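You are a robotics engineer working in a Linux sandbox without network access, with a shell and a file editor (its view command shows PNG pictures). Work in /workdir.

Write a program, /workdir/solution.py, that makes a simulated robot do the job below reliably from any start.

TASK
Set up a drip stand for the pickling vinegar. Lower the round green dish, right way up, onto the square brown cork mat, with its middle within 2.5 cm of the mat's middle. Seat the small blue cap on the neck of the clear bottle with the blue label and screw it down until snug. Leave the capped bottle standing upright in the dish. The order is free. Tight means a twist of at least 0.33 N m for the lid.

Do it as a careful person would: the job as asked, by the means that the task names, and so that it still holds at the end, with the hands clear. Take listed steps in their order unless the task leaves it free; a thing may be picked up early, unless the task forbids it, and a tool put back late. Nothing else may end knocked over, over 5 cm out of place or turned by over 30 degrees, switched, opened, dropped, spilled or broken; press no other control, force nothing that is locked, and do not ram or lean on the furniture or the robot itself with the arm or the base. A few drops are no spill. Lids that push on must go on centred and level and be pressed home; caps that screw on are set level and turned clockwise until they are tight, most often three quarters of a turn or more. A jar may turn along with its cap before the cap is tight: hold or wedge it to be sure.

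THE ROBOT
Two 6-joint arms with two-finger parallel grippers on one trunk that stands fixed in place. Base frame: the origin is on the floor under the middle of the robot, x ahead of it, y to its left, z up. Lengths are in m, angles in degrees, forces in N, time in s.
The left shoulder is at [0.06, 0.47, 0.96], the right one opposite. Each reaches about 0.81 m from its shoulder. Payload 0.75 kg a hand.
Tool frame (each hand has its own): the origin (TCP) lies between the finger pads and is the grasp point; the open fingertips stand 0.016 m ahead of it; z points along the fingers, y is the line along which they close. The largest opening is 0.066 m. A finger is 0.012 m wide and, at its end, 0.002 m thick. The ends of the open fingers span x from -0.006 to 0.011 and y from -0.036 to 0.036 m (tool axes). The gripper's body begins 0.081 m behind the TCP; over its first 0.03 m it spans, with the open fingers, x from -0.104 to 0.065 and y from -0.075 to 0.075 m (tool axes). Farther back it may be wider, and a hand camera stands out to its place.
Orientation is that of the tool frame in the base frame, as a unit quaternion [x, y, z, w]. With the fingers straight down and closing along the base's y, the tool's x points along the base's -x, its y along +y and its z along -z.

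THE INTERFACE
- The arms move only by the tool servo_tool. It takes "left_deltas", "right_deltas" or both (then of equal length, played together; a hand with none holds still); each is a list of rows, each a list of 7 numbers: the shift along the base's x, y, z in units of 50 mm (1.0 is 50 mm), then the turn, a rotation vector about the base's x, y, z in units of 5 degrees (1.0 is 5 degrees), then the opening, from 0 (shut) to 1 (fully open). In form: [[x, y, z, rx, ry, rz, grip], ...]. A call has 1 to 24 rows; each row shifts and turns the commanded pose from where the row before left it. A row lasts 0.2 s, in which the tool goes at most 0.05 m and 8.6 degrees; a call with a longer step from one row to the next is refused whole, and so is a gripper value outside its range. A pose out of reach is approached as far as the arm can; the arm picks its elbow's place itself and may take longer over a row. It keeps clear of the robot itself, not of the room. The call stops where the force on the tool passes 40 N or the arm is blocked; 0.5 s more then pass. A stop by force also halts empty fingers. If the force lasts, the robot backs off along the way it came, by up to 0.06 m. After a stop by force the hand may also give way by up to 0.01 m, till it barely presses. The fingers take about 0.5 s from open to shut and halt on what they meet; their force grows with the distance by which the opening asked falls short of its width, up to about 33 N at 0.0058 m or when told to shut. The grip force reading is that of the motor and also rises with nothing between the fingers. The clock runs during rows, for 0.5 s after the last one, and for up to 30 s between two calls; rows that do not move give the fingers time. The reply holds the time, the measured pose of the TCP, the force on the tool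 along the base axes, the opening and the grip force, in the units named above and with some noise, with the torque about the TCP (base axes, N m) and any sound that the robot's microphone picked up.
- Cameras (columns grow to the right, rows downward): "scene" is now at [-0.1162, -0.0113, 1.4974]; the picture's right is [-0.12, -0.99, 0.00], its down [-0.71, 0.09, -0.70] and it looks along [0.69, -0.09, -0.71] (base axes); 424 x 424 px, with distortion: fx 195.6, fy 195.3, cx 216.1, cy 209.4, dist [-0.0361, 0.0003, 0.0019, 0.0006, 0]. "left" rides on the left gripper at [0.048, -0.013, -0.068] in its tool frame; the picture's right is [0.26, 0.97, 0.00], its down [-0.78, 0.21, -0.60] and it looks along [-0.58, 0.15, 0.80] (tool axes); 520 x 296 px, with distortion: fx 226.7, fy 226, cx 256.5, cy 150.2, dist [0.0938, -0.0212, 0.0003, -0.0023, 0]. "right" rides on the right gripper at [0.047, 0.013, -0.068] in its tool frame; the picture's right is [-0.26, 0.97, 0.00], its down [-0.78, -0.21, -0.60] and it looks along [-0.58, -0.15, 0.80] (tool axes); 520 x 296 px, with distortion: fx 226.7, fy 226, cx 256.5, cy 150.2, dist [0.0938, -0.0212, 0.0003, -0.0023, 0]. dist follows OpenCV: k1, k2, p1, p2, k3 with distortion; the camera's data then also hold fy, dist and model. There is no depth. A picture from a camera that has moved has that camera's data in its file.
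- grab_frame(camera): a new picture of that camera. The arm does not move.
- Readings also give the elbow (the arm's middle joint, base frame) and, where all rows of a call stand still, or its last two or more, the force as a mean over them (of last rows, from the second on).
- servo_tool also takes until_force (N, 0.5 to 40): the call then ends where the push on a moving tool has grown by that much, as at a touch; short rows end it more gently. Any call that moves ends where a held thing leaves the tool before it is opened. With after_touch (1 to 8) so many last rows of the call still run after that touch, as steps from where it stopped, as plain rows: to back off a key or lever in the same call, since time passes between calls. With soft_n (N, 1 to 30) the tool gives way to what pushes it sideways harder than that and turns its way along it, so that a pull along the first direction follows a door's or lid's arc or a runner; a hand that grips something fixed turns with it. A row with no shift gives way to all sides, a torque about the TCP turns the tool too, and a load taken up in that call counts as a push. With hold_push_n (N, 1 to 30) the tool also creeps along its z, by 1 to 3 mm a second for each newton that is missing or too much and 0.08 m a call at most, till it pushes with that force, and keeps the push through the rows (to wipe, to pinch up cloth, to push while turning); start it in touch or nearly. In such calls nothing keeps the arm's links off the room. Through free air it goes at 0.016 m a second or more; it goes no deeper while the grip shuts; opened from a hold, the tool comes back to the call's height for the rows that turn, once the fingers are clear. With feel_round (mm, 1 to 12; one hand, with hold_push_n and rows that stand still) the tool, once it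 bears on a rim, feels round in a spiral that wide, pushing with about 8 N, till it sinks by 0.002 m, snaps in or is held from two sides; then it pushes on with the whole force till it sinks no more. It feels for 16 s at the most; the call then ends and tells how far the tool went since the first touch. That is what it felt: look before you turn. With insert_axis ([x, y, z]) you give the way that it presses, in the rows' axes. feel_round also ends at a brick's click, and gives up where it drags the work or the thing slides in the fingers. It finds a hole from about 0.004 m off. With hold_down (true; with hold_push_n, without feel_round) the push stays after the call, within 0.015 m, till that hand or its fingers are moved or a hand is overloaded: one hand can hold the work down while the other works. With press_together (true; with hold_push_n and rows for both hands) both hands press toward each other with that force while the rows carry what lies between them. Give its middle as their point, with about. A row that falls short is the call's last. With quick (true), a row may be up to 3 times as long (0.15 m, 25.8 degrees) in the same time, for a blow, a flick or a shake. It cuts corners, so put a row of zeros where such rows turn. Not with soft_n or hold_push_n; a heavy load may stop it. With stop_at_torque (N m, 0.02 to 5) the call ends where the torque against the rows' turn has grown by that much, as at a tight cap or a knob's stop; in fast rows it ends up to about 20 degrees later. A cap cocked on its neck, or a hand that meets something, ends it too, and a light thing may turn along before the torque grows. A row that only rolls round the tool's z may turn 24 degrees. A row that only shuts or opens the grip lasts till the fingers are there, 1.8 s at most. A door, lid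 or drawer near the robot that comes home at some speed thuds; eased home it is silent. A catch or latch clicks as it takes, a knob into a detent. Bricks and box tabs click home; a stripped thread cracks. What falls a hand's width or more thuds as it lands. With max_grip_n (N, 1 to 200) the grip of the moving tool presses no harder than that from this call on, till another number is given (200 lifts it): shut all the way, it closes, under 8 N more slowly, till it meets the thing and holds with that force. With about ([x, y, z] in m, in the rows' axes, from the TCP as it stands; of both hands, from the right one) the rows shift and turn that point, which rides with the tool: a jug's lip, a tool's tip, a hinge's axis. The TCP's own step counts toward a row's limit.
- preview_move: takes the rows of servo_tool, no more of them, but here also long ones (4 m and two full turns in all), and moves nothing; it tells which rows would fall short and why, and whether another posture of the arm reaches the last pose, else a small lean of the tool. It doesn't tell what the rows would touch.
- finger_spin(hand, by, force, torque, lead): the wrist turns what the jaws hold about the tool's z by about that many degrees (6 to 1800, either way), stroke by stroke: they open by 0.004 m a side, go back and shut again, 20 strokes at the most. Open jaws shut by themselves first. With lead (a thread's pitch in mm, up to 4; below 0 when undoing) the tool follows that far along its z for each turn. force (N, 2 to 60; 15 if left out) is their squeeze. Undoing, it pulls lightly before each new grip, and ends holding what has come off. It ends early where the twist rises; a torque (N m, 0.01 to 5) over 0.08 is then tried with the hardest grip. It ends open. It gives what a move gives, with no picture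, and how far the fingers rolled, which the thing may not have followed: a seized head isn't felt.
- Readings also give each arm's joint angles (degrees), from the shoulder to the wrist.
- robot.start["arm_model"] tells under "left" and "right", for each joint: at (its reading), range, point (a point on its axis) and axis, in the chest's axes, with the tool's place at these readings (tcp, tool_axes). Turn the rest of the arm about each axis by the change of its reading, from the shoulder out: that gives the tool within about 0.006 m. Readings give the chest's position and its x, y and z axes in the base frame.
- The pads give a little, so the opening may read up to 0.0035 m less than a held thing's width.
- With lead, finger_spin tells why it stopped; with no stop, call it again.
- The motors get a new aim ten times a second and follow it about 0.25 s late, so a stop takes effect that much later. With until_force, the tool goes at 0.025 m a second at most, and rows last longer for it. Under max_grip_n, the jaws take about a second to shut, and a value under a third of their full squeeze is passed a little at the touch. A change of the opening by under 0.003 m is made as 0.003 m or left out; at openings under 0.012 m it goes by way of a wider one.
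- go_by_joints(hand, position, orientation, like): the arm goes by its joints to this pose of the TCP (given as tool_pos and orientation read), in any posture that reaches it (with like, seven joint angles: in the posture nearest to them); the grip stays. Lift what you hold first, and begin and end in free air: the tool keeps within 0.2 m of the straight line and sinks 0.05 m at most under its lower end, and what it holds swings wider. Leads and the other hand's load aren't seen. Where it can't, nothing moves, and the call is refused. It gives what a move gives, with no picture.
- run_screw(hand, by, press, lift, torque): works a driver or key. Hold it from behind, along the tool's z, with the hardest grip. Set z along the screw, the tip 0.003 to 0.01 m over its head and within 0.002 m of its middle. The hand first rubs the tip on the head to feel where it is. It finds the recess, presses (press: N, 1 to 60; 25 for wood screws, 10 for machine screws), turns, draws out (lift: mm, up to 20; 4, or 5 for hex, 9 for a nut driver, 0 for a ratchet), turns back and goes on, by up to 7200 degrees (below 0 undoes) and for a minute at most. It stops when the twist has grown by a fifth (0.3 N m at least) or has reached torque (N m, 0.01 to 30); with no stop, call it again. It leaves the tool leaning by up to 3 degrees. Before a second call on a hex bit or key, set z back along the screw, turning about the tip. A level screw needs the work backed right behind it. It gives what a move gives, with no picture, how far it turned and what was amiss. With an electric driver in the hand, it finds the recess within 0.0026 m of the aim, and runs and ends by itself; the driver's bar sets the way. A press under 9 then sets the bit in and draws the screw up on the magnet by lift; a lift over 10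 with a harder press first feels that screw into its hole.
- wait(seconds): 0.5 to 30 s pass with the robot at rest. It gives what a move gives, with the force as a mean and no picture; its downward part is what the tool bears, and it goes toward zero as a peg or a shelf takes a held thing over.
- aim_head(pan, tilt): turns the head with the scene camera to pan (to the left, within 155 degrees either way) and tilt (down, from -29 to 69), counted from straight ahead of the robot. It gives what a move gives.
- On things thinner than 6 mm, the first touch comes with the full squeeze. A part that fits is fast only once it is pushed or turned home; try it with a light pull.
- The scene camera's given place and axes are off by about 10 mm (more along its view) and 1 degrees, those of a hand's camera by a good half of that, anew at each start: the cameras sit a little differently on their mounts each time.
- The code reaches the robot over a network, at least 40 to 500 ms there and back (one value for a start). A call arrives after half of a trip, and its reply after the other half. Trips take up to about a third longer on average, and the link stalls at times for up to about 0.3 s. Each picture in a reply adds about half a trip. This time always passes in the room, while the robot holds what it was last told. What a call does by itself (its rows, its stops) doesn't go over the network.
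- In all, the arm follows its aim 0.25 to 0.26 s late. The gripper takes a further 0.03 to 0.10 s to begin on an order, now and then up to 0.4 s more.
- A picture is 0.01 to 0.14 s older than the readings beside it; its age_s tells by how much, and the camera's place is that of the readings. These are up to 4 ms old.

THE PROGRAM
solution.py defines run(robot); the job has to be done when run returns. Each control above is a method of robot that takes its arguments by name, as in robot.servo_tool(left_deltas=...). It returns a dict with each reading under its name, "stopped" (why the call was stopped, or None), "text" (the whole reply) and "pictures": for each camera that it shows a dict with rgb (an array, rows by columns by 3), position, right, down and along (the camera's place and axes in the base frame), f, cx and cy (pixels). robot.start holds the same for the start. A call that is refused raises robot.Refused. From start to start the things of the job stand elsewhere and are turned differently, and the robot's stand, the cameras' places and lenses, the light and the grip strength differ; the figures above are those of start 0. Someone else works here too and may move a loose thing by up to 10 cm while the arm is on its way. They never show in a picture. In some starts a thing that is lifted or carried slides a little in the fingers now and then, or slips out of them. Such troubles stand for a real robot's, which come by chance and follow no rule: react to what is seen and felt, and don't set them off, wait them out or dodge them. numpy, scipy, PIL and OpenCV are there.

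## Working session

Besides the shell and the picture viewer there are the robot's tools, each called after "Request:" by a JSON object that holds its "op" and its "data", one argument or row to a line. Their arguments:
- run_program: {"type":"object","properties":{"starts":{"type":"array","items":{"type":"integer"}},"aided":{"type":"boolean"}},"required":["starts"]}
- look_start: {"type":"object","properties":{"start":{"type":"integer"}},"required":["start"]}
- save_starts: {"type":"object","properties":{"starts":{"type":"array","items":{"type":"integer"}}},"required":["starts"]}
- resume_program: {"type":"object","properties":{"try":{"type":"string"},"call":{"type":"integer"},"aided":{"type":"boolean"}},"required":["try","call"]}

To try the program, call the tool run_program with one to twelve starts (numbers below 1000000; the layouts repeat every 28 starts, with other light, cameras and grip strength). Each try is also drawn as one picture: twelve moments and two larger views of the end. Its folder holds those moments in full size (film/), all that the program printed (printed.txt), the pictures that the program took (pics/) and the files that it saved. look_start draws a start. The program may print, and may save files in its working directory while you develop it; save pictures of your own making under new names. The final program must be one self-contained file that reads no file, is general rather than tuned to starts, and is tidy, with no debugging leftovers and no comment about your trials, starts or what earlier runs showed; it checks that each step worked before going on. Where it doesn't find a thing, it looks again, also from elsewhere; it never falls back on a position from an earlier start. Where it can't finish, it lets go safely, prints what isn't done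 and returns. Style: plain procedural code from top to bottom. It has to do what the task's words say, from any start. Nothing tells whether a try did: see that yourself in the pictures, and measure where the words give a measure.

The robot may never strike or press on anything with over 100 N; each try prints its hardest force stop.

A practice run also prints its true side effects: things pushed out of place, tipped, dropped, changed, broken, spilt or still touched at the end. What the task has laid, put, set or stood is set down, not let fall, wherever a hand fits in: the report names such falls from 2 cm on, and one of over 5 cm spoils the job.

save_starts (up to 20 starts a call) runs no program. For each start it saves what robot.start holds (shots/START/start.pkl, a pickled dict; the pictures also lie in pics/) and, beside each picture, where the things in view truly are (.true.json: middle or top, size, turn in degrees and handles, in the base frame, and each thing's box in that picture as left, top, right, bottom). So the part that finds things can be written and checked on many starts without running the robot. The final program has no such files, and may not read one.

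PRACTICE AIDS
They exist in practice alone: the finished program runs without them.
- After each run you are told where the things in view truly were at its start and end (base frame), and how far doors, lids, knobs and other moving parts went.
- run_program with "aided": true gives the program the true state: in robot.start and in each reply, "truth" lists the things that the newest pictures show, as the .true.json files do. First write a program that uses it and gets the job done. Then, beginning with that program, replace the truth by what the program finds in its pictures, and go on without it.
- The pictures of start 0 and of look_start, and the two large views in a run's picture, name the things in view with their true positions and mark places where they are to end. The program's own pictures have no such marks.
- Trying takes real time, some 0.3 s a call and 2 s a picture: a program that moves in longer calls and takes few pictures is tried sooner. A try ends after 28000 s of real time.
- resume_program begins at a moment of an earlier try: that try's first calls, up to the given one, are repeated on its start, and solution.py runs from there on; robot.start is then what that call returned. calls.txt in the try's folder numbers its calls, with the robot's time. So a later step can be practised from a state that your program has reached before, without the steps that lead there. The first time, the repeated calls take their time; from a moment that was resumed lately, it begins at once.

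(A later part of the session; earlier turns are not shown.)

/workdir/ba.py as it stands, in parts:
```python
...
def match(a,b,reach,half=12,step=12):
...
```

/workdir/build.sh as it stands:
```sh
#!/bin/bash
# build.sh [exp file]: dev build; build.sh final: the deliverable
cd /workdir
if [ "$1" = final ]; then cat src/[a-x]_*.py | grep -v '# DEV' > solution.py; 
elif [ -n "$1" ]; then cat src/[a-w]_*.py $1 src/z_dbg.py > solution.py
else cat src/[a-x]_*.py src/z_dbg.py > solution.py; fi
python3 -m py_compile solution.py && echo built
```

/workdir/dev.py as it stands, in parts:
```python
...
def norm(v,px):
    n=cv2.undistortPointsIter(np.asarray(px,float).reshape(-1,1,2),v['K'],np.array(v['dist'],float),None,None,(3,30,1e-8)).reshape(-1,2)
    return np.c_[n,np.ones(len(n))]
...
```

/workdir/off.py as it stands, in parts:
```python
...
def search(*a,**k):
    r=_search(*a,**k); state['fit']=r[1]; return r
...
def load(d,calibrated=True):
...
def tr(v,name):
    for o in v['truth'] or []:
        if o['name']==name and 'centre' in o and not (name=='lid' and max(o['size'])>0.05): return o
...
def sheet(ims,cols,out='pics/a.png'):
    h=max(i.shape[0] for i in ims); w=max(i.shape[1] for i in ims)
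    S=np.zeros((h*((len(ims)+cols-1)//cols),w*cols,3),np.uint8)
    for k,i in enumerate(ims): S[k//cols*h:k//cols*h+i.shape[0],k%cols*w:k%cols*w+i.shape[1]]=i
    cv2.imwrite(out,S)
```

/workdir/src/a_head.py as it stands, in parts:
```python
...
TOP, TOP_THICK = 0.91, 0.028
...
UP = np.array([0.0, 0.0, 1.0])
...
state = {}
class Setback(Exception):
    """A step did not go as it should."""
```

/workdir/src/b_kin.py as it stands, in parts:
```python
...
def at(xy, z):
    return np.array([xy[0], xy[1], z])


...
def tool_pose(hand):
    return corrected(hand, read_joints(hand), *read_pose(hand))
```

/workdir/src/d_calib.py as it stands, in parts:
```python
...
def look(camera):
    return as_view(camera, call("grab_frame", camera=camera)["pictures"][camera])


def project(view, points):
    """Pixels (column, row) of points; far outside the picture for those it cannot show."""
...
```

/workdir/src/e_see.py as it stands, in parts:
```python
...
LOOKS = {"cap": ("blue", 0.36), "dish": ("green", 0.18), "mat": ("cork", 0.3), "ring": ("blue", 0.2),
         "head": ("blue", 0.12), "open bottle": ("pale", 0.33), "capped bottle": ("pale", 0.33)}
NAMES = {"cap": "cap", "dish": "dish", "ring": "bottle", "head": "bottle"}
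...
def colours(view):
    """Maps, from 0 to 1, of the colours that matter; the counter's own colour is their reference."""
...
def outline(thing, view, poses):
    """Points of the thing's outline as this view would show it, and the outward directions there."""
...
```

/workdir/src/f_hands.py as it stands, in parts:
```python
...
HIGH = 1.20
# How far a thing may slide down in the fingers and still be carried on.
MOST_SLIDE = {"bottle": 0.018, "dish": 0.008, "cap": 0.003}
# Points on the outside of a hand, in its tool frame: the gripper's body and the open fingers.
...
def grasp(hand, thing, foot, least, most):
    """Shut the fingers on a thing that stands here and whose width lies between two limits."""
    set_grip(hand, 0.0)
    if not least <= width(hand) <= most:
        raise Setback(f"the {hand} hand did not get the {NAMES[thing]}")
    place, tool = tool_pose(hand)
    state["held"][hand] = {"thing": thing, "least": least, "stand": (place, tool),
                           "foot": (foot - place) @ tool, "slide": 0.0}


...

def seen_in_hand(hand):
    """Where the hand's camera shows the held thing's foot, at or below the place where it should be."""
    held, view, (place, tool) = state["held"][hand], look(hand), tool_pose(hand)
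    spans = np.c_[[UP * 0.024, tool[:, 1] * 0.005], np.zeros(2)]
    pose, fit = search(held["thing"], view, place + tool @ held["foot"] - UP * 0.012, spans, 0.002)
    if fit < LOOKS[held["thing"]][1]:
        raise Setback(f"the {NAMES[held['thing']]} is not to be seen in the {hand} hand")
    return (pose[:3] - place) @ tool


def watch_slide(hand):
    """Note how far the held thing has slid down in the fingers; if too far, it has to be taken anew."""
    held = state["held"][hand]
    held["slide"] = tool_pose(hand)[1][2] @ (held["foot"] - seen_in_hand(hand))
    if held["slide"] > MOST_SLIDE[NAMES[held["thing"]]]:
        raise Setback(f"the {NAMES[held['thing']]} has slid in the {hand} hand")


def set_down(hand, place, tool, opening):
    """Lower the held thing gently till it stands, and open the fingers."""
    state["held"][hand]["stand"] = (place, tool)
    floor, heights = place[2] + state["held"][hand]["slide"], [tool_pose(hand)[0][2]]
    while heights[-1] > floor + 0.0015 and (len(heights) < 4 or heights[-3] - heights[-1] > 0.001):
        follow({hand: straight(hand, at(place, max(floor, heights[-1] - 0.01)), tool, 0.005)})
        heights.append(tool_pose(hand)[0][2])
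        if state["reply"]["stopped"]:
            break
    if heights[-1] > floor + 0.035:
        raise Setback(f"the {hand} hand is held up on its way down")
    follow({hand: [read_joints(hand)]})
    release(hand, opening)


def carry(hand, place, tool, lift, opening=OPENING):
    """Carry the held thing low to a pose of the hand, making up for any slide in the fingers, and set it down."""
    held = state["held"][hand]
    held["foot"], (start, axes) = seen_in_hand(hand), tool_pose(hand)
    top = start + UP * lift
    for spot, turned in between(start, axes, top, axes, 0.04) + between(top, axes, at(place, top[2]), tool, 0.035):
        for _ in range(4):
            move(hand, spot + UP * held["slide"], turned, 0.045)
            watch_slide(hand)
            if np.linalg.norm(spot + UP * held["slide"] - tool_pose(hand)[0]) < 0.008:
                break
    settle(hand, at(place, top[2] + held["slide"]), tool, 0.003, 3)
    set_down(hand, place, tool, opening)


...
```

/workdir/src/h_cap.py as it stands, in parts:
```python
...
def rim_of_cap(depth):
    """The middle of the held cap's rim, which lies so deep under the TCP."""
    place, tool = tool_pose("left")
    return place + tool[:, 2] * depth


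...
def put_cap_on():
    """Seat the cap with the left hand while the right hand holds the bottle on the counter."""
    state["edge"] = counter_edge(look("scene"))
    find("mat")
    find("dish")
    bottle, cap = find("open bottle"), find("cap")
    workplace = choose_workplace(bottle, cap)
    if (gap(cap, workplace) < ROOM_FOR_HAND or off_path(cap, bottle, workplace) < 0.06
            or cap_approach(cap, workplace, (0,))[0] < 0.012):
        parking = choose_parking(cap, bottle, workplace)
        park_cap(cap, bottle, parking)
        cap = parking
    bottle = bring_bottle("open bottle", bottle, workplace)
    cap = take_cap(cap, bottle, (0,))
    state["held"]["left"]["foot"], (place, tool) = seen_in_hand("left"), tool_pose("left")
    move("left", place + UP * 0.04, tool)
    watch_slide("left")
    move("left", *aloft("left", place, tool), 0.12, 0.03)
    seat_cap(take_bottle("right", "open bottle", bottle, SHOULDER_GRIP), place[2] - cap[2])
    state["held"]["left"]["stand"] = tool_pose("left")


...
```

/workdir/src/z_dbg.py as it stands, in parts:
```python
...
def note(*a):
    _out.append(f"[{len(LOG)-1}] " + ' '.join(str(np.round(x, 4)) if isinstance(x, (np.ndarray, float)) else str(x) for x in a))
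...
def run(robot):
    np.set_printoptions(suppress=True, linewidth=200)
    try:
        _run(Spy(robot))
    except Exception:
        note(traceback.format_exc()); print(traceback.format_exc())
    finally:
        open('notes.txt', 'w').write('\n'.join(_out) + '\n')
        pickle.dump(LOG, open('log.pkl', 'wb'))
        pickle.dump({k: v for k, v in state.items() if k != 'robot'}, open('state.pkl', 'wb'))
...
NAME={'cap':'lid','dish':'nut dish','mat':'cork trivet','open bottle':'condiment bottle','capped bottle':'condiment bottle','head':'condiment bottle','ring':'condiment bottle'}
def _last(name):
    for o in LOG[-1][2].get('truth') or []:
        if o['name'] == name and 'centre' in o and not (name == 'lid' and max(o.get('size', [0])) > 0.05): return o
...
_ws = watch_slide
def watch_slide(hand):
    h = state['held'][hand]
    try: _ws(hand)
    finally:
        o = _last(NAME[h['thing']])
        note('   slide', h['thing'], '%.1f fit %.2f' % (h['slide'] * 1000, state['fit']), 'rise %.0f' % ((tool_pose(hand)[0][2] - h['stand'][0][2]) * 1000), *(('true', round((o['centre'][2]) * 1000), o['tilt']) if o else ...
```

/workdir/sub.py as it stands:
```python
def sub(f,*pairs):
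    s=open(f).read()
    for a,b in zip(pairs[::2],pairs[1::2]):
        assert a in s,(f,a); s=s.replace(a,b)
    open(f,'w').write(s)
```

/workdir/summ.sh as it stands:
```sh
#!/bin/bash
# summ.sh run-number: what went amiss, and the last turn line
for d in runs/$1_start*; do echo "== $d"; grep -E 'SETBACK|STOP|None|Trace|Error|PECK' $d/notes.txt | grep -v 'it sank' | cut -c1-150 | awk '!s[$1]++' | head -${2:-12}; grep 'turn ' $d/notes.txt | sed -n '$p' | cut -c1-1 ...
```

Request:
{"op": "run_program", "data": {
  "starts": [15,16,18,19],
  "aided": true
}}

```text
start 15: the program ran to its end; ended at 601 s after 426 calls; force stops 0; side effects: none; picture: runs/027_start15/film.png
truly, at the start (base frame, m): nut dish middle [0.315, -0.236, 0.93], turned -92.0 degrees; cork trivet middle [0.427, -0.065, 0.913], turned -88.0 degrees; condiment bottle middle [0.405, 0.13, 1.026], turned -19.0 degrees; nut dish top [0.315, -0.236, 0.914], turned -92.0 degrees; apple ring middle [0.31, -0.58, 0.913], turned -90.0 degrees; apple ring middle [0.385, -0.58, 0.913], turned -90.0 degrees; popping corn cup middle [0.34, 0.65, 0.94], turned -90.0 degrees; apple ring middle [0.46, -0.58, 0.913], turned -90.0 degrees; lid middle [0.37, 0.27, 0.919], turned -90.0 degrees; popper switch middle [0.463, 0.73, 0.954], turned to 0.0 degrees (shut 0.0, open 60.0); lid middle [0.63, -0.545, 0.999], turned -90.0 degrees; popper hood middle [0.548, 0.769, 1.169], turned to -0.0 degrees (shut 0.0, open 100.0); pint canning jar middle [0.6, -0.315, 0.971], turned -90.0 degrees; screw-top jelly jar middle [0.63, -0.545, 0.956], turned -90.0 degrees; hot air popcorn popper middle [0.549, 0.73, 1.02], turned -90.0 degrees; jar cabinet right drawer middle [0.462,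 0.424, 0.755], slid to 0.0 (shut 0.0, open 0.368)
truly, at the end (base frame, m): nut dish middle [0.312, -0.23, 0.93], turned -82.0 degrees; cork trivet middle [0.427, -0.065, 0.913], turned -88.0 degrees; condiment bottle middle [0.295, 0.162, 1.026], turned -36.0 degrees; nut dish top [0.312, -0.23, 0.914], turned -82.0 degrees; lid middle [0.295, 0.162, 1.138], turned 70.0 degrees; apple ring middle [0.31, -0.58, 0.913], turned -90.0 degrees; apple ring middle [0.385, -0.58, 0.913], turned -90.0 degrees; popping corn cup middle [0.34, 0.65, 0.94], turned -90.0 degrees; apple ring middle [0.46, -0.58, 0.913], turned -90.0 degrees; popper hood middle [0.548, 0.769, 1.169], turned to -0.0 degrees (shut 0.0, open 100.0); lid middle [0.63, -0.545, 0.999], turned -90.0 degrees; popper switch middle [0.463, 0.73, 0.954], turned to 0.0 degrees (shut 0.0, open 60.0); pint canning jar middle [0.6, -0.315, 0.971], turned -90.0 degrees; screw-top jelly jar middle [0.63, -0.545, 0.956], turned -90.0 degrees; hot air popcorn popper middle [0.549, 0.73, 1.02], turned -90.0 degrees
truly, parts that move: popper switch turns from 0 (shut) to 60 (open) degrees: 0 at the start, 0 to 0 on the way, 0 at the end; popper hood turns from 0 (shut) to 100 (open) degrees: -0 at the start, -0 to -0 on the way, -0 at the end; jar cabinet right drawer slides from 0 (shut) to 368 (open) mm: 0 at the start, 0 to 0 on the way, 0 at the end; blind slat turns from 0 (shut) to 72 (open) degrees: 0 at the start, 0 to 0 on the way, 0 at the end; blind slat turns from 0 (shut) to 72 (open) degrees: 0 at the start, 0 to 0 on the way, 0 at the end; blind slat turns from 0 (shut) to 72 (open) degrees: 0 at the start, 0 to 0 on the way, 0 at the end; blind slat turns from 0 (shut) to 72 (open) degrees: 0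 at the start, 0 to 0 on the way, 0 at the end; blind slat turns from 0 (shut) to 72 (open) degrees: 0 at the start, 0 to 0 on the way, 0 at the end
Setback: the bottle slipped out of the left hand.
Setback: the dish is not to be seen in the right hand.
Setback: the dish is not to be seen in the right hand.
Setback: the dish is not to be seen in the right hand.
Setback: the dish is not to be seen in the right hand.
Setback: the dish is not to be seen in the right hand.
Setback: the dish is not to be seen in the right hand.
Not done: the dish is not on the middle of the mat; the bottle does not stand in the dish on the mat.

start 16: the program ran to its end; ended at 539 s after 384 calls; force stops 0; side effects: none; picture: runs/027_start16/film.png
truly, at the start (base frame, m): nut dish middle [0.426, -0.157, 0.93], turned -127.0 degrees; cork trivet middle [0.388, 0.03, 0.913], turned -90.0 degrees; condiment bottle middle [0.461, 0.188, 1.026], turned -107.0 degrees; nut dish top [0.426, -0.157, 0.914], turned -127.0 degrees; apple ring middle [0.36, -0.53, 0.913], turned -90.0 degrees; apple ring middle [0.435, -0.53, 0.913], turned -90.0 degrees; lid middle [0.42, 0.32, 0.919], turned -90.0 degrees; apple ring middle [0.51, -0.53, 0.913], turned -90.0 degrees; popping corn cup middle [0.39, 0.7, 0.94], turned -90.0 degrees; lid middle [0.618, -0.45, 0.999], turned -90.0 degrees; screw-top jelly jar middle [0.618, -0.45, 0.956], turned -90.0 degrees; pint canning jar middle [0.588, -0.22, 0.971], turned -90.0 degrees
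truly, at the end (base frame, m): nut dish middle [0.421, -0.243, 0.93], turned -130.0 degrees; cork trivet middle [0.388, 0.03, 0.913], turned -90.0 degrees; condiment bottle middle [0.347, 0.212, 1.026], turned -117.0 degrees; nut dish top [0.421, -0.243, 0.914], turned -130.0 degrees; lid middle [0.347, 0.212, 1.138], turned 75.0 degrees; apple ring middle [0.36, -0.53, 0.913], turned -90.0 degrees; apple ring middle [0.435, -0.53, 0.913], turned -90.0 degrees; popping corn cup middle [0.39, 0.7, 0.94], turned -90.0 degrees; apple ring middle [0.51, -0.53, 0.913], turned -90.0 degrees; lid middle [0.618, -0.45, 0.999], turned -90.0 degrees; screw-top jelly jar middle [0.618, -0.45, 0.956], turned -90.0 degrees
truly, parts that move: jar cabinet right drawer slides from 0 (shut) to 368 (open) mm: 0 at the start, 0 to 0 on the way, 0 at the end; window cabinet right drawer slides from 0 (shut) to 368 (open) mm: 0 at the start, 0 to 0 on the way, 0 at the end; dehydrator top tray slides from 0 (shut) to 190 (open) mm: 0 at the start, 0 to 0 on the way, 0 at the end; popper switch turns from 0 (shut) to 60 (open) degrees: 0 at the start, 0 to 0 on the way, 0 at the end; window cabinet left drawer slides from 0 (shut) to 368 (open) mm: 0 at the start, 0 to 0 on the way, 0 at the end
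Setback: the dish is not to be seen in the right hand.
Setback: the dish is not to be seen in the right hand.
Setback: the dish is not to be seen in the right hand.
Setback: the dish is not to be seen in the right hand.
Setback: the dish is not to be seen in the right hand.
Setback: the dish is not to be seen in the right hand.
Not done: the dish is not on the middle of the mat; the bottle does not stand in the dish on the mat.

start 18: the program ran to its end; ended at 536 s after 473 calls; force stops 0; side effects: none; picture: runs/027_start18/film.png
truly, at the start (base frame, m): nut dish middle [0.396, -0.248, 0.93], turned 126.0 degrees; cork trivet middle [0.406, -0.011, 0.913], turned -3.0 degrees; condiment bottle middle [0.382, 0.192, 1.026], turned -76.0 degrees; nut dish top [0.396, -0.248, 0.914], turned 126.0 degrees; apple ring middle [0.36, -0.58, 0.913], turned -90.0 degrees; popping corn cup middle [0.39, 0.65, 0.94], turned -90.0 degrees; apple ring middle [0.435, -0.58, 0.913], turned -90.0 degrees; lid middle [0.42, 0.27, 0.919], turned -90.0 degrees; apple ring middle [0.51, -0.58, 0.913], turned -90.0 degrees; lid middle [0.625, -0.5, 0.999], turned -90.0 degrees; screw-top jelly jar middle [0.625, -0.5, 0.956], turned -90.0 degrees; popper switch middle [0.513, 0.73, 0.954], turned to 0.0 degrees (shut 0.0, open 60.0); pint canning jar middle [0.595, -0.27, 0.971], turned -90.0 degrees; popper hood middle [0.598, 0.769, 1.169], turned to -0.0 degrees (shut 0.0, open 100.0); hot air popcorn popper middle [0.599, 0.73, 1.02], turned -90.0 degrees
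truly, at the end (base frame, m): nut dish middle [0.397, -0.252, 0.93], turned 122.0 degrees; cork trivet middle [0.406, -0.011, 0.913], turned -3.0 degrees; condiment bottle middle [0.329, 0.178, 1.026], turned -91.0 degrees; nut dish top [0.397, -0.252, 0.914], turned 122.0 degrees; lid middle [0.329, 0.178, 1.138], turned 55.0 degrees; apple ring middle [0.36, -0.58, 0.913], turned -90.0 degrees; popping corn cup middle [0.39, 0.65, 0.94], turned -90.0 degrees; apple ring middle [0.435, -0.58, 0.913], turned -90.0 degrees; apple ring middle [0.51, -0.58, 0.913], turned -90.0 degrees; lid middle [0.625, -0.5, 0.999], turned -90.0 degrees; screw-top jelly jar middle [0.625, -0.5, 0.956], turned -90.0 degrees; popper hood middle [0.598, 0.769, 1.169], turned to -0.0 degrees (shut 0.0, open 100.0); popper switch middle [0.513, 0.73, 0.954], turned to 0.0 degrees (shut 0.0, open 60.0); pint canning jar middle [0.595, -0.27, 0.971], turned -90.0 degrees
truly, parts that move: popper switch turns from 0 (shut) to 60 (open) degrees: 0 at the start, 0 to 0 on the way, 0 at the end; popper hood turns from 0 (shut) to 100 (open) degrees: -0 at the start, -0 to -0 on the way, -0 at the end; jar cabinet right drawer slides from 0 (shut) to 368 (open) mm: 0 at the start, 0 to 0 on the way, 0 at the end; window cabinet left drawer slides from 0 (shut) to 368 (open) mm: 0 at the start, 0 to 0 on the way, 0 at the end; window cabinet right drawer slides from 0 (shut) to 368 (open) mm: 0 at the start, 0 to 0 on the way, 0 at the end
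Setback: the dish is not to be seen in the right hand.
Setback: the dish is not to be seen in the right hand.
Setback: the dish is not to be seen in the right hand.
Setback: the dish is not to be seen in the right hand.
Setback: the dish is not to be seen in the right hand.
Setback: the dish is not to be seen in the right hand.
Not done: the dish is not on the middle of the mat; the bottle does not stand in the dish on the mat.

start 19: the program ran to its end; ended at 464 s after 399 calls; force stops 0; side effects: none; picture: runs/027_start19/film.png
truly, at the start (base frame, m): nut dish middle [0.313, -0.328, 0.93], turned 169.0 degrees; cork trivet middle [0.404, -0.066, 0.913], turned -83.0 degrees; condiment bottle middle [0.294, 0.146, 1.026], turned 151.0 degrees; nut dish top [0.313, -0.328, 0.914], turned 169.0 degrees; apple ring middle [0.31, -0.58, 0.913], turned -90.0 degrees; apple ring middle [0.385, -0.58, 0.913], turned -90.0 degrees; popping corn cup middle [0.34, 0.65, 0.94], turned -90.0 degrees; apple ring middle [0.46, -0.58, 0.913], turned -90.0 degrees; lid middle [0.37, 0.27, 0.919], turned -90.0 degrees; lid middle [0.63, -0.561, 0.999], turned -90.0 degrees; pint canning jar middle [0.6, -0.331, 0.971], turned -90.0 degrees; screw-top jelly jar middle [0.63, -0.561, 0.956], turned -90.0 degrees; hot air popcorn popper middle [0.549, 0.73, 1.02], turned -90.0 degrees; jar cabinet right drawer middle [0.462, 0.424, 0.755], slid to 0.0 (shut 0.0, open 0.368); window cabinet right drawer middle [0.463, -0.534, 0.756], slid to 0.0 (shut 0.0, open 0.368)
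truly, at the end (base frame, m): nut dish middle [0.315, -0.344, 0.93], turned 151.0 degrees; cork trivet middle [0.404, -0.066, 0.913], turned -83.0 degrees; condiment bottle middle [0.294, 0.169, 1.026], turned 142.0 degrees; nut dish top [0.315, -0.344, 0.914], turned 151.0 degrees; lid middle [0.294, 0.169, 1.138], turned 64.0 degrees; apple ring middle [0.31, -0.58, 0.913], turned -90.0 degrees; apple ring middle [0.385, -0.58, 0.913], turned -90.0 degrees; apple ring middle [0.46, -0.58, 0.913], turned -90.0 degrees; lid middle [0.63, -0.561, 0.999], turned -90.0 degrees; pint canning jar middle [0.6, -0.331, 0.971], turned -90.0 degrees; hot air popcorn popper middle [0.549, 0.73, 1.02], turned -90.0 degrees; screw-top jelly jar middle [0.63, -0.561, 0.956], turned -90.0 degrees
truly, parts that move: jar cabinet right drawer slides from 0 (shut) to 368 (open) mm: 0 at the start, 0 to 0 on the way, 0 at the end; window cabinet right drawer slides from 0 (shut) to 368 (open) mm: 0 at the start, 0 to 0 on the way, 0 at the end; popper switch turns from 0 (shut) to 60 (open) degrees: 0 at the start, 0 to 0 on the way, 0 at the end; popper hood turns from 0 (shut) to 100 (open) degrees: -0 at the start, -0 to -0 on the way, -0 at the end; dehydrator top tray slides from 0 (shut) to 190 (open) mm: 0 at the start, 0 to 0 on the way, 0 at the end; blind slat turns from 0 (shut) to 72 (open) degrees: 0 at the start, 0 to 0 on the way, 0 at the end; blind slat turns from 0 (shut) to 72 (open) degrees: 0 at the start, 0 to 0 on the way, 0 at the end; blind slat turns from 0 (shut) to 72 (open) degrees: 0 at the start, 0 to 0 on the way, 0 at the end
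Setback: the dish is not to be seen in the right hand.
Setback: the dish is not to be seen in the right hand.
Setback: the dish is not to be seen in the right hand.
Setback: the dish is not to be seen in the right hand.
Setback: the dish is not to be seen in the right hand.
Setback: the dish is not to be seen in the right hand.
Not done: the dish is not on the middle of the mat; the bottle does not stand in the dish on the mat.
```

```bash
cd /workdir; ./summ.sh 027 8; for s in 15 16 18 19; do echo $s; grep ' slide ' runs/027_start$s/notes.txt | awk '{printf "%s %s(%s) ", substr($3,1,1),$4,$6} END{print ""}'; done
```

```text
== runs/027_start15
[62]    STOP stopped in row 2 (left hand): the held thing left the tool; the commanded pose is now the measured one stopped in row 2 (left hand): the 
[194] PECK r 0.384 off [0. 0.] at [-0.6 -0.6] sank 11.3 [11.9, -16.6, 14.3]
[272] !! SETBACK in carry_dish the dish is not to be seen in the right hand
[301] !! SETBACK in carry_dish the dish is not to be seen in the right hand
[330] !! SETBACK in carry_dish the dish is not to be seen in the right hand
[359] !! SETBACK in carry_dish the dish is not to be seen in the right hand
[387] !! SETBACK in carry_dish the dish is not to be seen in the right hand
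[416] !! SETBACK in carry_dish the dish is not to be seen in the right hand
[243] turn 280.0 tw 0.67 rise 0.54 z 1.1507 0.0298 0.0425 rel 255.0 byaw -36.0 tilt 1 1 z 1.138 1.027
== runs/027_start16
[151] PECK r 0.384 off [0. 0.] at [-0.6  0.3] sank 12.0 [14.9, -13.6, 16.3]
[223] !! SETBACK in carry_dish the dish is not to be seen in the right hand
[258] !! SETBACK in carry_dish the dish is not to be seen in the right hand
[287] !! SETBACK in carry_dish the dish is not to be seen in the right hand
[316] !! SETBACK in carry_dish the dish is not to be seen in the right hand
[346] !! SETBACK in carry_dish the dish is not to be seen in the right hand
[374] !! SETBACK in carry_dish the dish is not to be seen in the right hand
[194] turn 270.0 tw 0.55 rise 0.49 z 1.1484 0.0302 0.0475 rel 168.0 byaw -117.0 tilt 1 1 z 1.138 1.027
== runs/027_start18
[139] PECK r 0.402 off [0. 0.] at [-1.1 -0.2] sank -1.3 [17.4, -16.7, 18.1]
[157] PECK r 0.400 off [-0.4  0.6] at [-1.1  0.7] sank -1.6 [15.7, -16.5, 18.0]
[181] PECK r 0.401 off [-0.2 -1. ] at [-1.  -0.9] sank 9.9 [16.5, -16.7, 16.0]
[271] !! SETBACK in carry_dish the dish is not to be seen in the right hand
[310] !! SETBACK in carry_dish the dish is not to be seen in the right hand
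[349] !! SETBACK in carry_dish the dish is not to be seen in the right hand
[384] !! SETBACK in carry_dish the dish is not to be seen in the right hand
[422] !! SETBACK in carry_dish the dish is not to be seen in the right hand
[238] turn 292.0 tw 0.67 rise 0.50 z 1.1523 0.0306 0.0446 rel 214.0 byaw -91.0 tilt 2 2 z 1.138 1.027
== runs/027_start19
[134] PECK r 0.382 off [0. 0.] at [-0.3 -0.1] sank 11.9 [14.7, -17.3, 17.2]
[194]    STOP  left hand out of reach, approached as far as the arm can: row 1 (row 1: the arm can't take that pose from this posture; short by 0.0 m 
[223] !! SETBACK in carry_dish the dish is not to be seen in the right hand
[256] !! SETBACK in carry_dish the dish is not to be seen in the right hand
[294] !! SETBACK in carry_dish the dish is not to be seen in the right hand
[328] !! SETBACK in carry_dish the dish is not to be seen in the right hand
[360] !! SETBACK in carry_dish the dish is not to be seen in the right hand
[389] !! SETBACK in carry_dish the dish is not to be seen in the right hand
[193] turn 286.0 tw 0.62 rise 0.49 z 1.1492 0.0298 0.0426 rel 78.0 byaw 142.0 tilt 0 0 z 1.138 1.027
15
r 12.2(0.32) r 1.8(0.43) r -5.3(0.46) r -6.2(0.44) r 5.8(0.38) r 1.8(0.47) r 12.9(0.34) r 0.7(0.55) r -9.3(0.54) r 0.0(0.50) r 3.6(0.48) r 3.6(0.48) r -3.8(0.60) r -6.4(0.59) r 0.7(0.55) r 4.7(0.49) r 4.2(0.51) c -0.2(0.77) c -1.1(0.64) 
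16
r 11.8(0.23) r 0.4(0.48) r -7.8(0.59) r -4.7(0.53) r 4.2(0.41) r 4.4(0.45) r -6.9(0.58) r -6.4(0.56) r -0.4(0.56) r 5.3(0.42) r 0.7(0.53) r -3.8(0.60) r -3.3(0.58) c 0.2(0.62) c -0.7(0.50) 
18
r 9.1(0.44) r -1.8(0.56) r -10.9(0.64) r 0.9(0.56) r 4.4(0.53) r -1.8(0.61) r -0.9(0.63) c -0.0(0.75) c -1.3(0.63) d 0.0(0.16) d 0.3(0.19) d 0.3(0.16) d 0.4(0.19) d 0.4(0.17) d 0.0(0.17) d 1.0(0.18) d 1.0(0.18) d 0.0(0.18) 
19
r 10.2(0.48) r -3.3(0.62) r -11.3(0.63) r 0.4(0.59) r 1.1(0.53) c 0.0(0.71) c -0.4(0.63) d -2.5(0.20) d -2.5(0.13) d 0.0(0.14) d 0.0(0.17) 
```

```bash
cd /workdir && sed -n '/carry_bottle/,/let_go/p' runs/027_start15/notes.txt | head -12 | cut -c1-150; python3 - <<'EOF'
from off import *
ims=[]
for d,ks in (('runs/027_start15',[272]),('runs/027_start16',[223]),('runs/027_start18',[271]),('runs/027_start19',[223])):
    L,V=load(d)
    for v in V:
        if v['call'] in ks:
            o=tr(v,'nut dish'); state['reply']=v['reply']; P,R=tool_pose('right')
            p,f=search('dish',v,at(o['centre'],TOP),[[.012,0,0,0],[0,.012,0,0]],.002)
            im=v['rgb'][:,:,::-1].copy(); g=np.repeat((colours(v)['green']*255).astype(np.uint8)[...,None],3,2)
            for q in project(v,outline('dish',v,p[None])[0][0]):
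                if abs(q).max()<2000: cv2.circle(im,tuple(q.astype(int)),2,(0,0,255),-1); cv2.circle(g,tuple(q.astype(int)),2,(0,0,255),-1)
            print(f); ims+=[im,g]
sheet(ims,2)
EOF
```

```text
[48] > carry_bottle
[51]    slide ring 12.2 fit 0.32 rise 1 true 1027 1
[53]    slide ring 1.8 fit 0.43 rise 30 true 1056 1
[55]    slide ring -5.3 fit 0.46 rise 28 true 1054 2
[57]    slide ring -6.2 fit 0.44 rise 16 true 1042 2
[59]    slide ring 5.8 fit 0.38 rise 6 true 1031 0
[61]    slide ring 1.8 fit 0.47 rise 20 true 1047 1
[62]    STOP stopped in row 2 (left hand): the held thing left the tool; the commanded pose is now the measured one stopped in row 2 (left hand): the 
[62] !! SETBACK in carry_bottle the bottle slipped out of the left hand
[62] !! SETBACK in put_cap_on the bottle slipped out of the left hand
[62] > let_go
[90] > carry_bottle
0.17274973
0.16591203
0.17378312
0.12983385
```

View /workdir/pics/a.png

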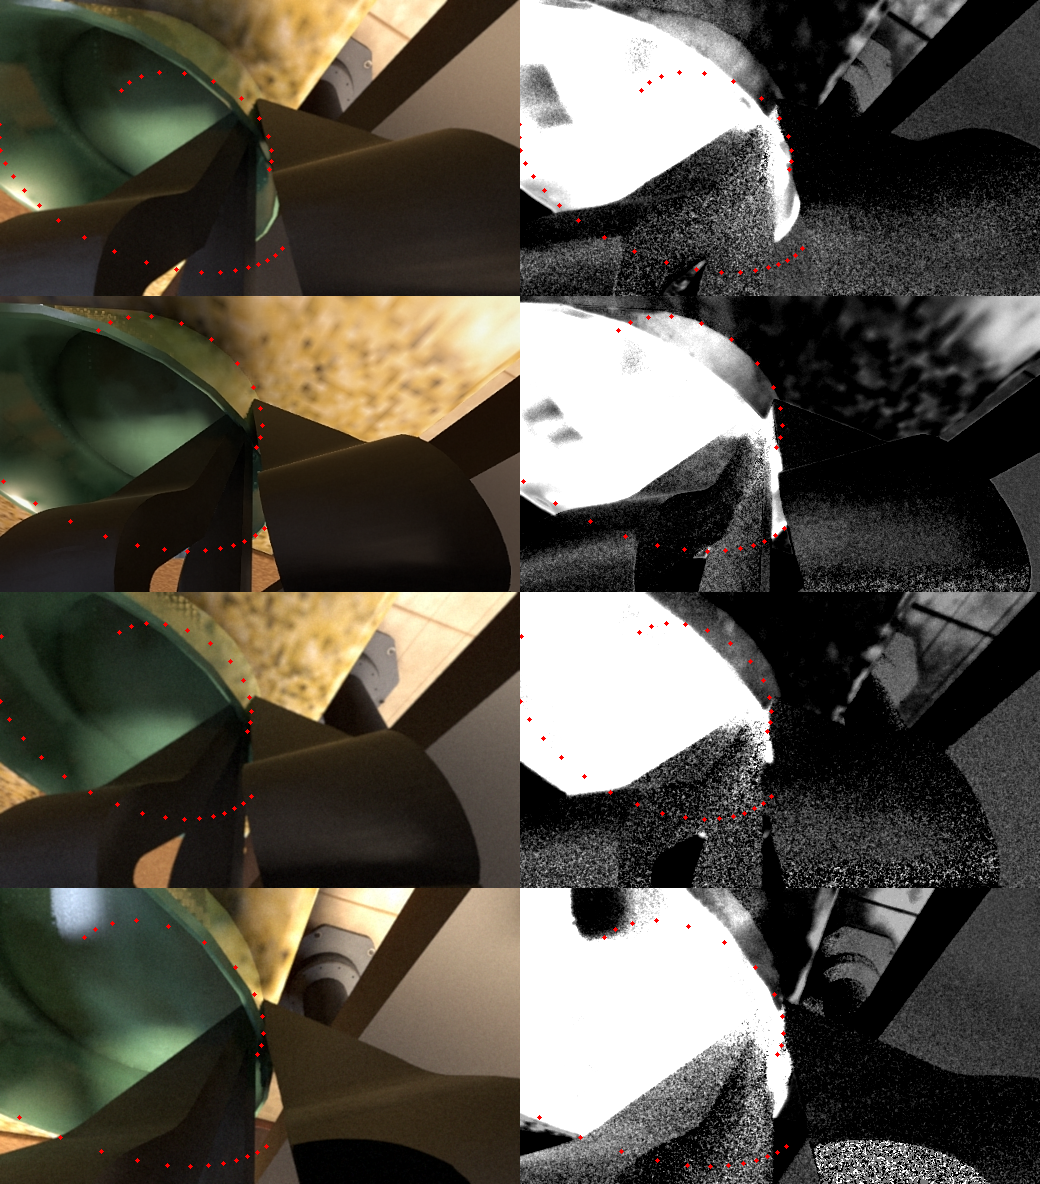

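```bash
cd /workdir && python3 - <<'EOF'
from sub import sub
s=open('src/f_hands.py').read()
a=s.index('def seen_in_hand('); b=s.index('def set_down(')
s=s[:a]+'''def watch_slide(hand):
    """Note how far the held thing has slid down in the fingers since the first look at it; too far is a setback."""
    held = state["held"][hand]
    if held["thing"] not in MOST_SLIDE:
        return
    view = look(hand)
    view["place"], view["axes"] = held.setdefault("camera", (view["place"], view["axes"]))
    spans = np.c_[[UP * 0.024, held["stand"][1][:, 1] * 0.005], np.zeros(2)]
    pose, fit = search(held["thing"], view, held["foot"] - UP * 0.012, spans, 0.002)
    if fit < 0.6 * held.setdefault("fit", fit) and fit < LOOKS[held["thing"]][1]:
        raise Setback(f"the {NAMES[held['thing']]} is no longer to be seen in the {hand} hand")
    held["slide"] = held.setdefault("level", pose[2]) - pose[2]
    if held["slide"] > MOST_SLIDE[held["thing"]]:
        raise Setback(f"the {NAMES[held['thing']]} has slid in the {hand} hand")


'''+s[b:]
open('src/f_hands.py','w').write(s)
sub('src/f_hands.py','''    place, tool = tool_pose(hand)
    state["held"][hand] = {"thing": thing, "least": least, "stand": (place, tool),
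                           "foot": (foot - place) @ tool, "slide": 0.0}
''','''    state["held"][hand] = {"thing": thing, "least": least, "stand": tool_pose(hand), "foot": foot, "slide": 0.0}
''','''    held = state["held"][hand]
    held["foot"], (start, axes) = seen_in_hand(hand), tool_pose(hand)
''','''    held, (start, axes) = state["held"][hand], tool_pose(hand)
    watch_slide(hand)
''','''            if np.linalg.norm(spot + UP * held["slide"] - tool_pose(hand)[0]) < 0.008:''','''            if tool_pose(hand)[0][2] - held["slide"] > spot[2] - 0.006:''',
'''# How far a thing may slide down in the fingers and still be carried on.
MOST_SLIDE = {"bottle": 0.018, "dish": 0.008, "cap": 0.003}''','''# How far a thing may slide down in the fingers and still be carried on; the fingers hide the held dish.
MOST_SLIDE = {"ring": 0.018, "head": 0.018, "cap": 0.003}''')
sub('src/h_cap.py','''    state["held"]["left"]["foot"], (place, tool) = seen_in_hand("left"), tool_pose("left")
''','''    place, tool = tool_pose("left")
    watch_slide("left")
''')
sub('src/z_dbg.py',"""    finally:
        o = _last(NAME[h['thing']])
        note(""","""    finally:
        o = _last(NAME[h['thing']])
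        if h['thing'] != 'dish': note(""")
EOF
./build.sh; cat > t62.py <<'EOF'
from off import *
import off,re
for d in sys.argv[1:]:
    L,V=load(d); N=open(d+'/notes.txt').read().split('\n'); byc={v['call']:v for v in V}; out=[]; last=None
    for l in N:
        m=re.match(r'\[(\d+)\] see (ring|head|cap) left \[([^\]]*)\]',l)
        if m: last=(m[2],np.array(m[3].split(),float))
        m=re.match(r'\[(\d+)\] > grasp left',l)
        if m and int(m[1])+2 in byc:
            v=byc[int(m[1])+2]; state['reply']=v['reply']
            state['held']['left']={'thing':last[0],'foot':last[1],'stand':tool_pose('left'),'slide':0}
            off.look=lambda h:v; watch_slide('left'); out.append('| %s(%.2f)'%(last[0],state['fit']))
        m=re.match(r'\[(\d+)\]    slide (ring|head|cap)',l)
        if m:
            v=byc[int(m[1])]; off.look=lambda h:v; watch_slide('left'); out.append('%.1f(%.2f)'%(state['held']['left']['slide']*1000,state['fit']))
    print(d[-8:],*out)
EOF
python3 t62.py runs/027_start*
```

```text
built
_start15 | ring(0.41) -0.0(0.40) -1.3(0.44) -0.9(0.46) -0.7(0.45) -1.1(0.43) -1.3(0.50) | ring(0.49) 0.7(0.45) 0.9(0.55) 0.9(0.52) -0.2(0.50) 0.9(0.50) 1.1(0.51) 1.1(0.59) 1.1(0.56) 1.1(0.54) 1.3(0.55) 1.1(0.56) | cap(0.72) 0.2(0.75) 0.0(0.60)
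_start16 | ring(0.55) -1.3(0.49) -0.9(0.50) -1.1(0.54) -1.3(0.49) -0.7(0.52) -0.2(0.54) -1.1(0.53) -1.1(0.50) -1.1(0.57) -0.9(0.53) -1.1(0.58) -1.1(0.56) -1.3(0.55) | cap(0.57) 0.2(0.62) -0.4(0.48)
_start18 | ring(0.56) -0.4(0.53) -1.3(0.56) -0.2(0.58) 0.2(0.56) -1.3(0.59) -1.3(0.60) -0.9(0.63) | cap(0.72) 0.0(0.75) -0.2(0.59)
_start19 | ring(0.59) -0.0(0.53) -3.1(0.61) -3.1(0.59) -3.1(0.60) -3.1(0.54) | cap(0.71) 0.0(0.73) -0.7(0.60)
```

```bash
cd /workdir && python3 - <<'EOF'
from sub import sub
sub('src/f_hands.py','''if fit < 0.6 * held.setdefault("fit", fit) and fit < LOOKS[held["thing"]][1]:''','''if fit < 0.45 * held.setdefault("fit", fit):''')
EOF
cat >> summ.sh <<'EOF'
for d in runs/$1_start*; do grep ' slide ' $d/notes.txt | awk '{if($4>m||m=="")m=$4; if($4<n||n=="")n=$4; if($6<f||f=="")f=$6} END{printf "slide %s..%s fit>=%s; ", n,m,f}'; done; echo
EOF
./build.sh
```

```text
built
```

Request:
{"op": "run_program", "data": {
  "starts": [15,20,22,23],
  "aided": true
}}

```text
start 15: the program ran to its end; ended at 491 s after 356 calls; force stops 0; side effects: none; picture: runs/028_start15/film.png
truly, at the start (base frame, m): nut dish middle [0.315, -0.236, 0.93], turned -92.0 degrees; cork trivet middle [0.427, -0.065, 0.913], turned -88.0 degrees; condiment bottle middle [0.405, 0.13, 1.026], turned -19.0 degrees; nut dish top [0.315, -0.236, 0.914], turned -92.0 degrees; apple ring middle [0.31, -0.58, 0.913], turned -90.0 degrees; apple ring middle [0.385, -0.58, 0.913], turned -90.0 degrees; popping corn cup middle [0.34, 0.65, 0.94], turned -90.0 degrees; apple ring middle [0.46, -0.58, 0.913], turned -90.0 degrees; lid middle [0.37, 0.27, 0.919], turned -90.0 degrees; popper switch middle [0.463, 0.73, 0.954], turned to 0.0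 degrees (shut 0.0, open 60.0); lid middle [0.63, -0.545, 0.999], turned -90.0 degrees; popper hood middle [0.548, 0.769, 1.169], turned to -0.0 degrees (shut 0.0, open 100.0); pint canning jar middle [0.6, -0.315, 0.971], turned -90.0 degrees; screw-top jelly jar middle [0.63, -0.545, 0.956], turned -90.0 degrees; hot air popcorn popper middle [0.549, 0.73, 1.02], turned -90.0 degrees; jar cabinet right drawer middle [0.462, 0.424, 0.755], slid to 0.0 (shut 0.0, open 0.368)
truly, at the end (base frame, m): nut dish middle [0.421, -0.06, 0.936], turned -79.0 degrees; cork trivet middle [0.426, -0.065, 0.913], turned -88.0 degrees; condiment bottle middle [0.421, -0.061, 1.036], turned -33.0 degrees; nut dish top [0.421, -0.06, 0.92], turned -79.0 degrees; apple ring middle [0.31, -0.58, 0.913], turned -90.0 degrees; apple ring middle [0.385, -0.58, 0.913], turned -90.0 degrees; popping corn cup middle [0.34, 0.65, 0.94], turned -90.0 degrees; apple ring middle [0.46, -0.58, 0.913], turned -90.0 degrees; popper hood middle [0.548, 0.769, 1.169], turned to -0.0 degrees (shut 0.0, open 100.0); lid middle [0.63, -0.545, 0.999], turned -90.0 degrees; popper switch middle [0.463, 0.73, 0.954], turned to 0.0 degrees (shut 0.0, open 60.0); pint canning jar middle [0.6, -0.315, 0.971], turned -90.0 degrees; hot air popcorn popper middle [0.549, 0.73, 1.02], turned -90.0 degrees; lid middle [0.421, -0.061, 1.148], turned 147.0 degrees; screw-top jelly jar middle [0.63, -0.545, 0.956], turned -90.0 degrees
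truly, parts that move: popper switch turns from 0 (shut) to 60 (open) degrees: 0 at the start, 0 to 0 on the way, 0 at the end; popper hood turns from 0 (shut) to 100 (open) degrees: -0 at the start, -0 to -0 on the way, -0 at the end; jar cabinet right drawer slides from 0 (shut) to 368 (open) mm: 0 at the start, 0 to 0 on the way, 0 at the end; window cabinet right drawer slides from 0 (shut) to 368 (open) mm: 0 at the start, 0 to 0 on the way, 0 at the end; blind slat turns from 0 (shut) to 72 (open) degrees: 0 at the start, 0 to 0 on the way, 0 at the end; blind slat turns from 0 (shut) to 72 (open) degrees: 0 at the start, 0 to 0 on the way, 0 at the end; blind slat turns from 0 (shut) to 72 (open) degrees: 0 at the start, 0 to 0 on the way, 0 at the end; blind slat turns from 0 (shut) to 72 (open) degrees: 0 at the start, 0 to 0 on the way, 0 at the end
Setback: the bottle has slid in the left hand.
Done: the capped bottle stands in the dish on the mat.

start 20: the program ran to its end; ended at 394 s after 339 calls; force stops 0; side effects: none; picture: runs/028_start20/film.png
truly, at the start (base frame, m): nut dish middle [0.337, -0.312, 0.93], turned -42.0 degrees; cork trivet middle [0.344, -0.105, 0.913], turned -82.0 degrees; condiment bottle middle [0.397, 0.093, 1.026], turned -151.0 degrees; nut dish top [0.337, -0.312, 0.914], turned -42.0 degrees; popping corn cup middle [0.34, 0.6, 0.94], turned -90.0 degrees; apple ring middle [0.31, -0.63, 0.913], turned -90.0 degrees; apple ring middle [0.385, -0.63, 0.913], turned -90.0 degrees; lid middle [0.574, -0.55, 0.999], turned -90.0 degrees; apple ring middle [0.46, -0.63, 0.913], turned -90.0 degrees; popper switch middle [0.463, 0.68, 0.954], turned to 0.0 degrees (shut 0.0, open 60.0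); pint canning jar middle [0.544, -0.32, 0.971], turned -90.0 degrees; lid middle [0.37, 0.22, 0.919], turned -90.0 degrees; popper hood middle [0.548, 0.719, 1.169], turned to -0.0 degrees (shut 0.0, open 100.0); screw-top jelly jar middle [0.574, -0.55, 0.956], turned -90.0 degrees; hot air popcorn popper middle [0.549, 0.68, 1.02], turned -90.0 degrees; jar cabinet right drawer middle [0.462, 0.374, 0.755], slid to 0.0 (shut 0.0, open 0.368)
truly, at the end (base frame, m): nut dish middle [0.338, -0.101, 0.936], turned -2.0 degrees; cork trivet middle [0.345, -0.104, 0.913], turned -82.0 degrees; condiment bottle middle [0.336, -0.104, 1.036], turned -168.0 degrees; popping corn cup middle [0.34, 0.6, 0.94], turned -90.0 degrees; apple ring middle [0.31, -0.63, 0.913], turned -90.0 degrees; popper hood middle [0.548, 0.719, 1.169], turned to -0.0 degrees (shut 0.0, open 100.0); apple ring middle [0.385, -0.63, 0.913], turned -90.0 degrees; lid middle [0.574, -0.55, 0.999], turned -90.0 degrees; lid middle [0.336, -0.104, 1.147], turned 135.0 degrees; popper switch middle [0.463, 0.68, 0.954], turned to 0.0 degrees (shut 0.0, open 60.0); apple ring middle [0.46, -0.63, 0.913], turned -90.0 degrees; pint canning jar middle [0.544, -0.32, 0.971], turned -90.0 degrees; screw-top jelly jar middle [0.574, -0.55, 0.956], turned -90.0 degrees; hot air popcorn popper middle [0.549, 0.68, 1.02], turned -90.0 degrees
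truly, parts that move: popper switch turns from 0 (shut) to 60 (open) degrees: 0 at the start, 0 to 0 on the way, 0 at the end; popper hood turns from 0 (shut) to 100 (open) degrees: -0 at the start, -0 to -0 on the way, -0 at the end; jar cabinet right drawer slides from 0 (shut) to 368 (open) mm: 0 at the start, 0 to 0 on the way, 0 at the end; blind slat turns from 0 (shut) to 72 (open) degrees: 0 at the start, 0 to 0 on the way, 0 at the end; blind slat turns from 0 (shut) to 72 (open) degrees: 0 at the start, 0 to 0 on the way, 0 at the end; blind slat turns from 0 (shut) to 72 (open) degrees: 0 at the start, 0 to 0 on the way, 0 at the end; blind slat turns from 0 (shut) to 72 (open) degrees: 0 at the start, 0 to 0 on the way, 0 at the end; blind slat turns from 0 (shut) to 72 (open) degrees: 0 at the start, 0 to 0 on the way, 0 at the end
Done: the capped bottle stands in the dish on the mat.

start 22: the program ran to its end; ended at 536 s after 341 calls; force stops 0; side effects: none; picture: runs/028_start22/film.png
truly, at the start (base frame, m): nut dish middle [0.409, -0.293, 0.93], turned 159.0 degrees; cork trivet middle [0.407, 0.024, 0.913], turned 91.0 degrees; condiment bottle middle [0.404, 0.198, 1.026], turned 88.0 degrees; nut dish top [0.409, -0.293, 0.914], turned 159.0 degrees; apple ring middle [0.31, -0.58, 0.913], turned -90.0 degrees; apple ring middle [0.385, -0.58, 0.913], turned -90.0 degrees; popping corn cup middle [0.34, 0.65, 0.94], turned -90.0 degrees; apple ring middle [0.46, -0.58, 0.913], turned -90.0 degrees; lid middle [0.37, 0.27, 0.919], turned -90.0 degrees; lid middle [0.63, -0.449, 0.999], turned -90.0 degrees; screw-top jelly jar middle [0.63, -0.449, 0.956], turned -90.0 degrees; hot air popcorn popper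 middle [0.549, 0.73, 1.02], turned -90.0 degrees; jar cabinet right drawer middle [0.462, 0.424, 0.755], slid to 0.0 (shut 0.0, open 0.368); window cabinet right drawer middle [0.463, -0.534, 0.756], slid to 0.0 (shut 0.0, open 0.368); pint canning jar middle [0.6, -0.219, 0.971], turned -90.0 degrees
truly, at the end (base frame, m): nut dish middle [0.409, 0.02, 0.936], turned -178.0 degrees; cork trivet middle [0.407, 0.024, 0.913], turned 91.0 degrees; condiment bottle middle [0.408, 0.019, 1.036], turned 67.0 degrees; nut dish top [0.409, 0.02, 0.92], turned -178.0 degrees; apple ring middle [0.31, -0.58, 0.913], turned -90.0 degrees; popping corn cup middle [0.34, 0.65, 0.94], turned -90.0 degrees; apple ring middle [0.385, -0.58, 0.913], turned -90.0 degrees; apple ring middle [0.46, -0.58, 0.913], turned -90.0 degrees; lid middle [0.63, -0.449, 0.999], turned -90.0 degrees; hot air popcorn popper middle [0.549, 0.73, 1.02], turned -90.0 degrees; screw-top jelly jar middle [0.63, -0.449, 0.956], turned -90.0 degrees
truly, parts that move: jar cabinet right drawer slides from 0 (shut) to 368 (open) mm: 0 at the start, 0 to 0 on the way, 0 at the end; window cabinet right drawer slides from 0 (shut) to 368 (open) mm: 0 at the start, 0 to 0 on the way, 0 at the end; popper switch turns from 0 (shut) to 60 (open) degrees: 0 at the start, 0 to 0 on the way, 0 at the end; popper hood turns from 0 (shut) to 100 (open) degrees: -0 at the start, -0 to -0 on the way, -0 at the end; blind slat turns from 0 (shut) to 72 (open) degrees: 0 at the start, 0 to 0 on the way, 0 at the end; blind slat turns from 0 (shut) to 72 (open) degrees: 0 at the start, 0 to 0 on the way, 0 at the end; blind slat turns from 0 (shut) to 72 (open) degrees: 0 at the start, 0 to 0 on the way, 0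 at the end; blind slat turns from 0 (shut) to 72 (open) degrees: 0 at the start, 0 to 0 on the way, 0 at the end
Done: the capped bottle stands in the dish on the mat.

start 23: the program ran to its end; ended at 408 s after 364 calls; force stops 0; side effects: none; picture: runs/028_start23/film.png
truly, at the start (base frame, m): nut dish middle [0.49, -0.226, 0.93], turned 142.0 degrees; cork trivet middle [0.425, 0.03, 0.913], turned 173.0 degrees; condiment bottle middle [0.486, 0.22, 1.026], turned -177.0 degrees; nut dish top [0.49, -0.226, 0.914], turned 142.0 degrees; apple ring middle [0.36, -0.53, 0.913], turned -90.0 degrees; apple ring middle [0.435, -0.53, 0.913], turned -90.0 degrees; lid middle [0.42, 0.32, 0.919], turned -90.0 degrees; apple ring middle [0.51, -0.53, 0.913], turned -90.0 degrees; popping corn cup middle [0.39, 0.7, 0.94], turned -90.0 degrees; popper switch middle [0.513, 0.78, 0.954], turned to 0.0 degrees (shut 0.0, open 60.0); lid middle [0.709, -0.45, 0.999], turned -90.0 degrees
truly, at the end (base frame, m): nut dish middle [0.424, 0.03, 0.936], turned 165.0 degrees; cork trivet middle [0.425, 0.03, 0.913], turned 173.0 degrees; condiment bottle middle [0.422, 0.044, 1.036], turned 158.0 degrees; nut dish top [0.424, 0.03, 0.92], turned 165.0 degrees; apple ring middle [0.36, -0.53, 0.913], turned -90.0 degrees; apple ring middle [0.435, -0.53, 0.913], turned -90.0 degrees; popping corn cup middle [0.39, 0.7, 0.94], turned -90.0 degrees; apple ring middle [0.51, -0.53, 0.913], turned -90.0 degrees
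truly, parts that move: popper switch turns from 0 (shut) to 60 (open) degrees: 0 at the start, 0 to 0 on the way, 0 at the end; jar cabinet right drawer slides from 0 (shut) to 368 (open) mm: 0 at the start, 0 to 0 on the way, 0 at the end; window cabinet right drawer slides from 0 (shut) to 368 (open) mm: 0 at the start, 0 to 0 on the way, 0 at the end; dehydrator top tray slides from 0 (shut) to 190 (open) mm: 0 at the start, 0 to 0 on the way, 0 at the end; dehydrator middle tray slides from 0 (shut) to 190 (open) mm: 0 at the start, 0 to 0 on the way, 0 at the end; window cabinet left drawer slides from 0 (shut) to 368 (open) mm: 0 at the start, 0 to 0 on the way, 0 at the end
Setback: the bottle is no longer to be seen in the left hand.
Setback: the bottle has slid in the left hand.
Done: the capped bottle stands in the dish on the mat.
```

```bash
cd /workdir; ./summ.sh 028 8
```

```text
== runs/028_start15
[58] !! SETBACK in carry_bottle the bottle has slid in the left hand
[188] PECK r 0.392 off [0. 0.] at [-0.5 -0.7] sank 11.3 [12.2, -18.0, 16.9]
[245] turn 276.0 tw 0.60 rise 0.48 z 1.1497 0.0298 0.0431 rel 181.0 byaw -31.0 tilt 1 1 z 1.138 1.027
== runs/028_start20
[181] PECK r 0.383 off [0. 0.] at [-0.4 -0.7] sank 11.4 [12.0, -16.8, 15.2]
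[222] turn 272.0 tw 0.60 rise 0.50 z 1.1500 0.0302 0.0465 rel 57.0 byaw -154.0 tilt 2 2 z 1.138 1.027
== runs/028_start22
[133] PECK r 0.385 off [0. 0.] at [-0.5 -0. ] sank 1.4 [12.5, -16.1, 16.9]
[151] PECK r 0.384 off [-0.4  0.6] at [-0.5  1.2] sank 1.3 [10.6, -11.4, 14.5]
[177] PECK r 0.384 off [-0.2 -1. ] at [-1.  -0.7] sank 12.6 [4.6, -4.3, 1.5]
[230] turn 280.0 tw 0.61 rise 0.51 z 1.1479 0.0299 0.0441 rel 282.0 byaw 67.0 tilt 1 2 z 1.138 1.027
== runs/028_start23
[51] !! SETBACK in carry_bottle the bottle is no longer to be seen in the left hand
[56]    STOP  left hand out of reach, approached as far as the arm can: row 1 (row 1: the arm can't take that pose from this posture; short by 0.0 m a
[93] !! SETBACK in carry_bottle the bottle has slid in the left hand
[214] PECK r 0.380 off [0. 0.] at [-0.8 -0.8] sank 11.5 [12.4, -15.3, 14.4]
[255] turn 266.0 tw 0.59 rise 0.50 z 1.1506 0.0302 0.0459 rel 78.0 byaw 170.0 tilt 0 0 z 1.138 1.027
slide -4.2..34.4 fit>=0.37; slide -0.9..0.9 fit>=0.43; slide -2.4..0.0 fit>=0.39; slide -0.7..36.2 fit>=0.22; 
```

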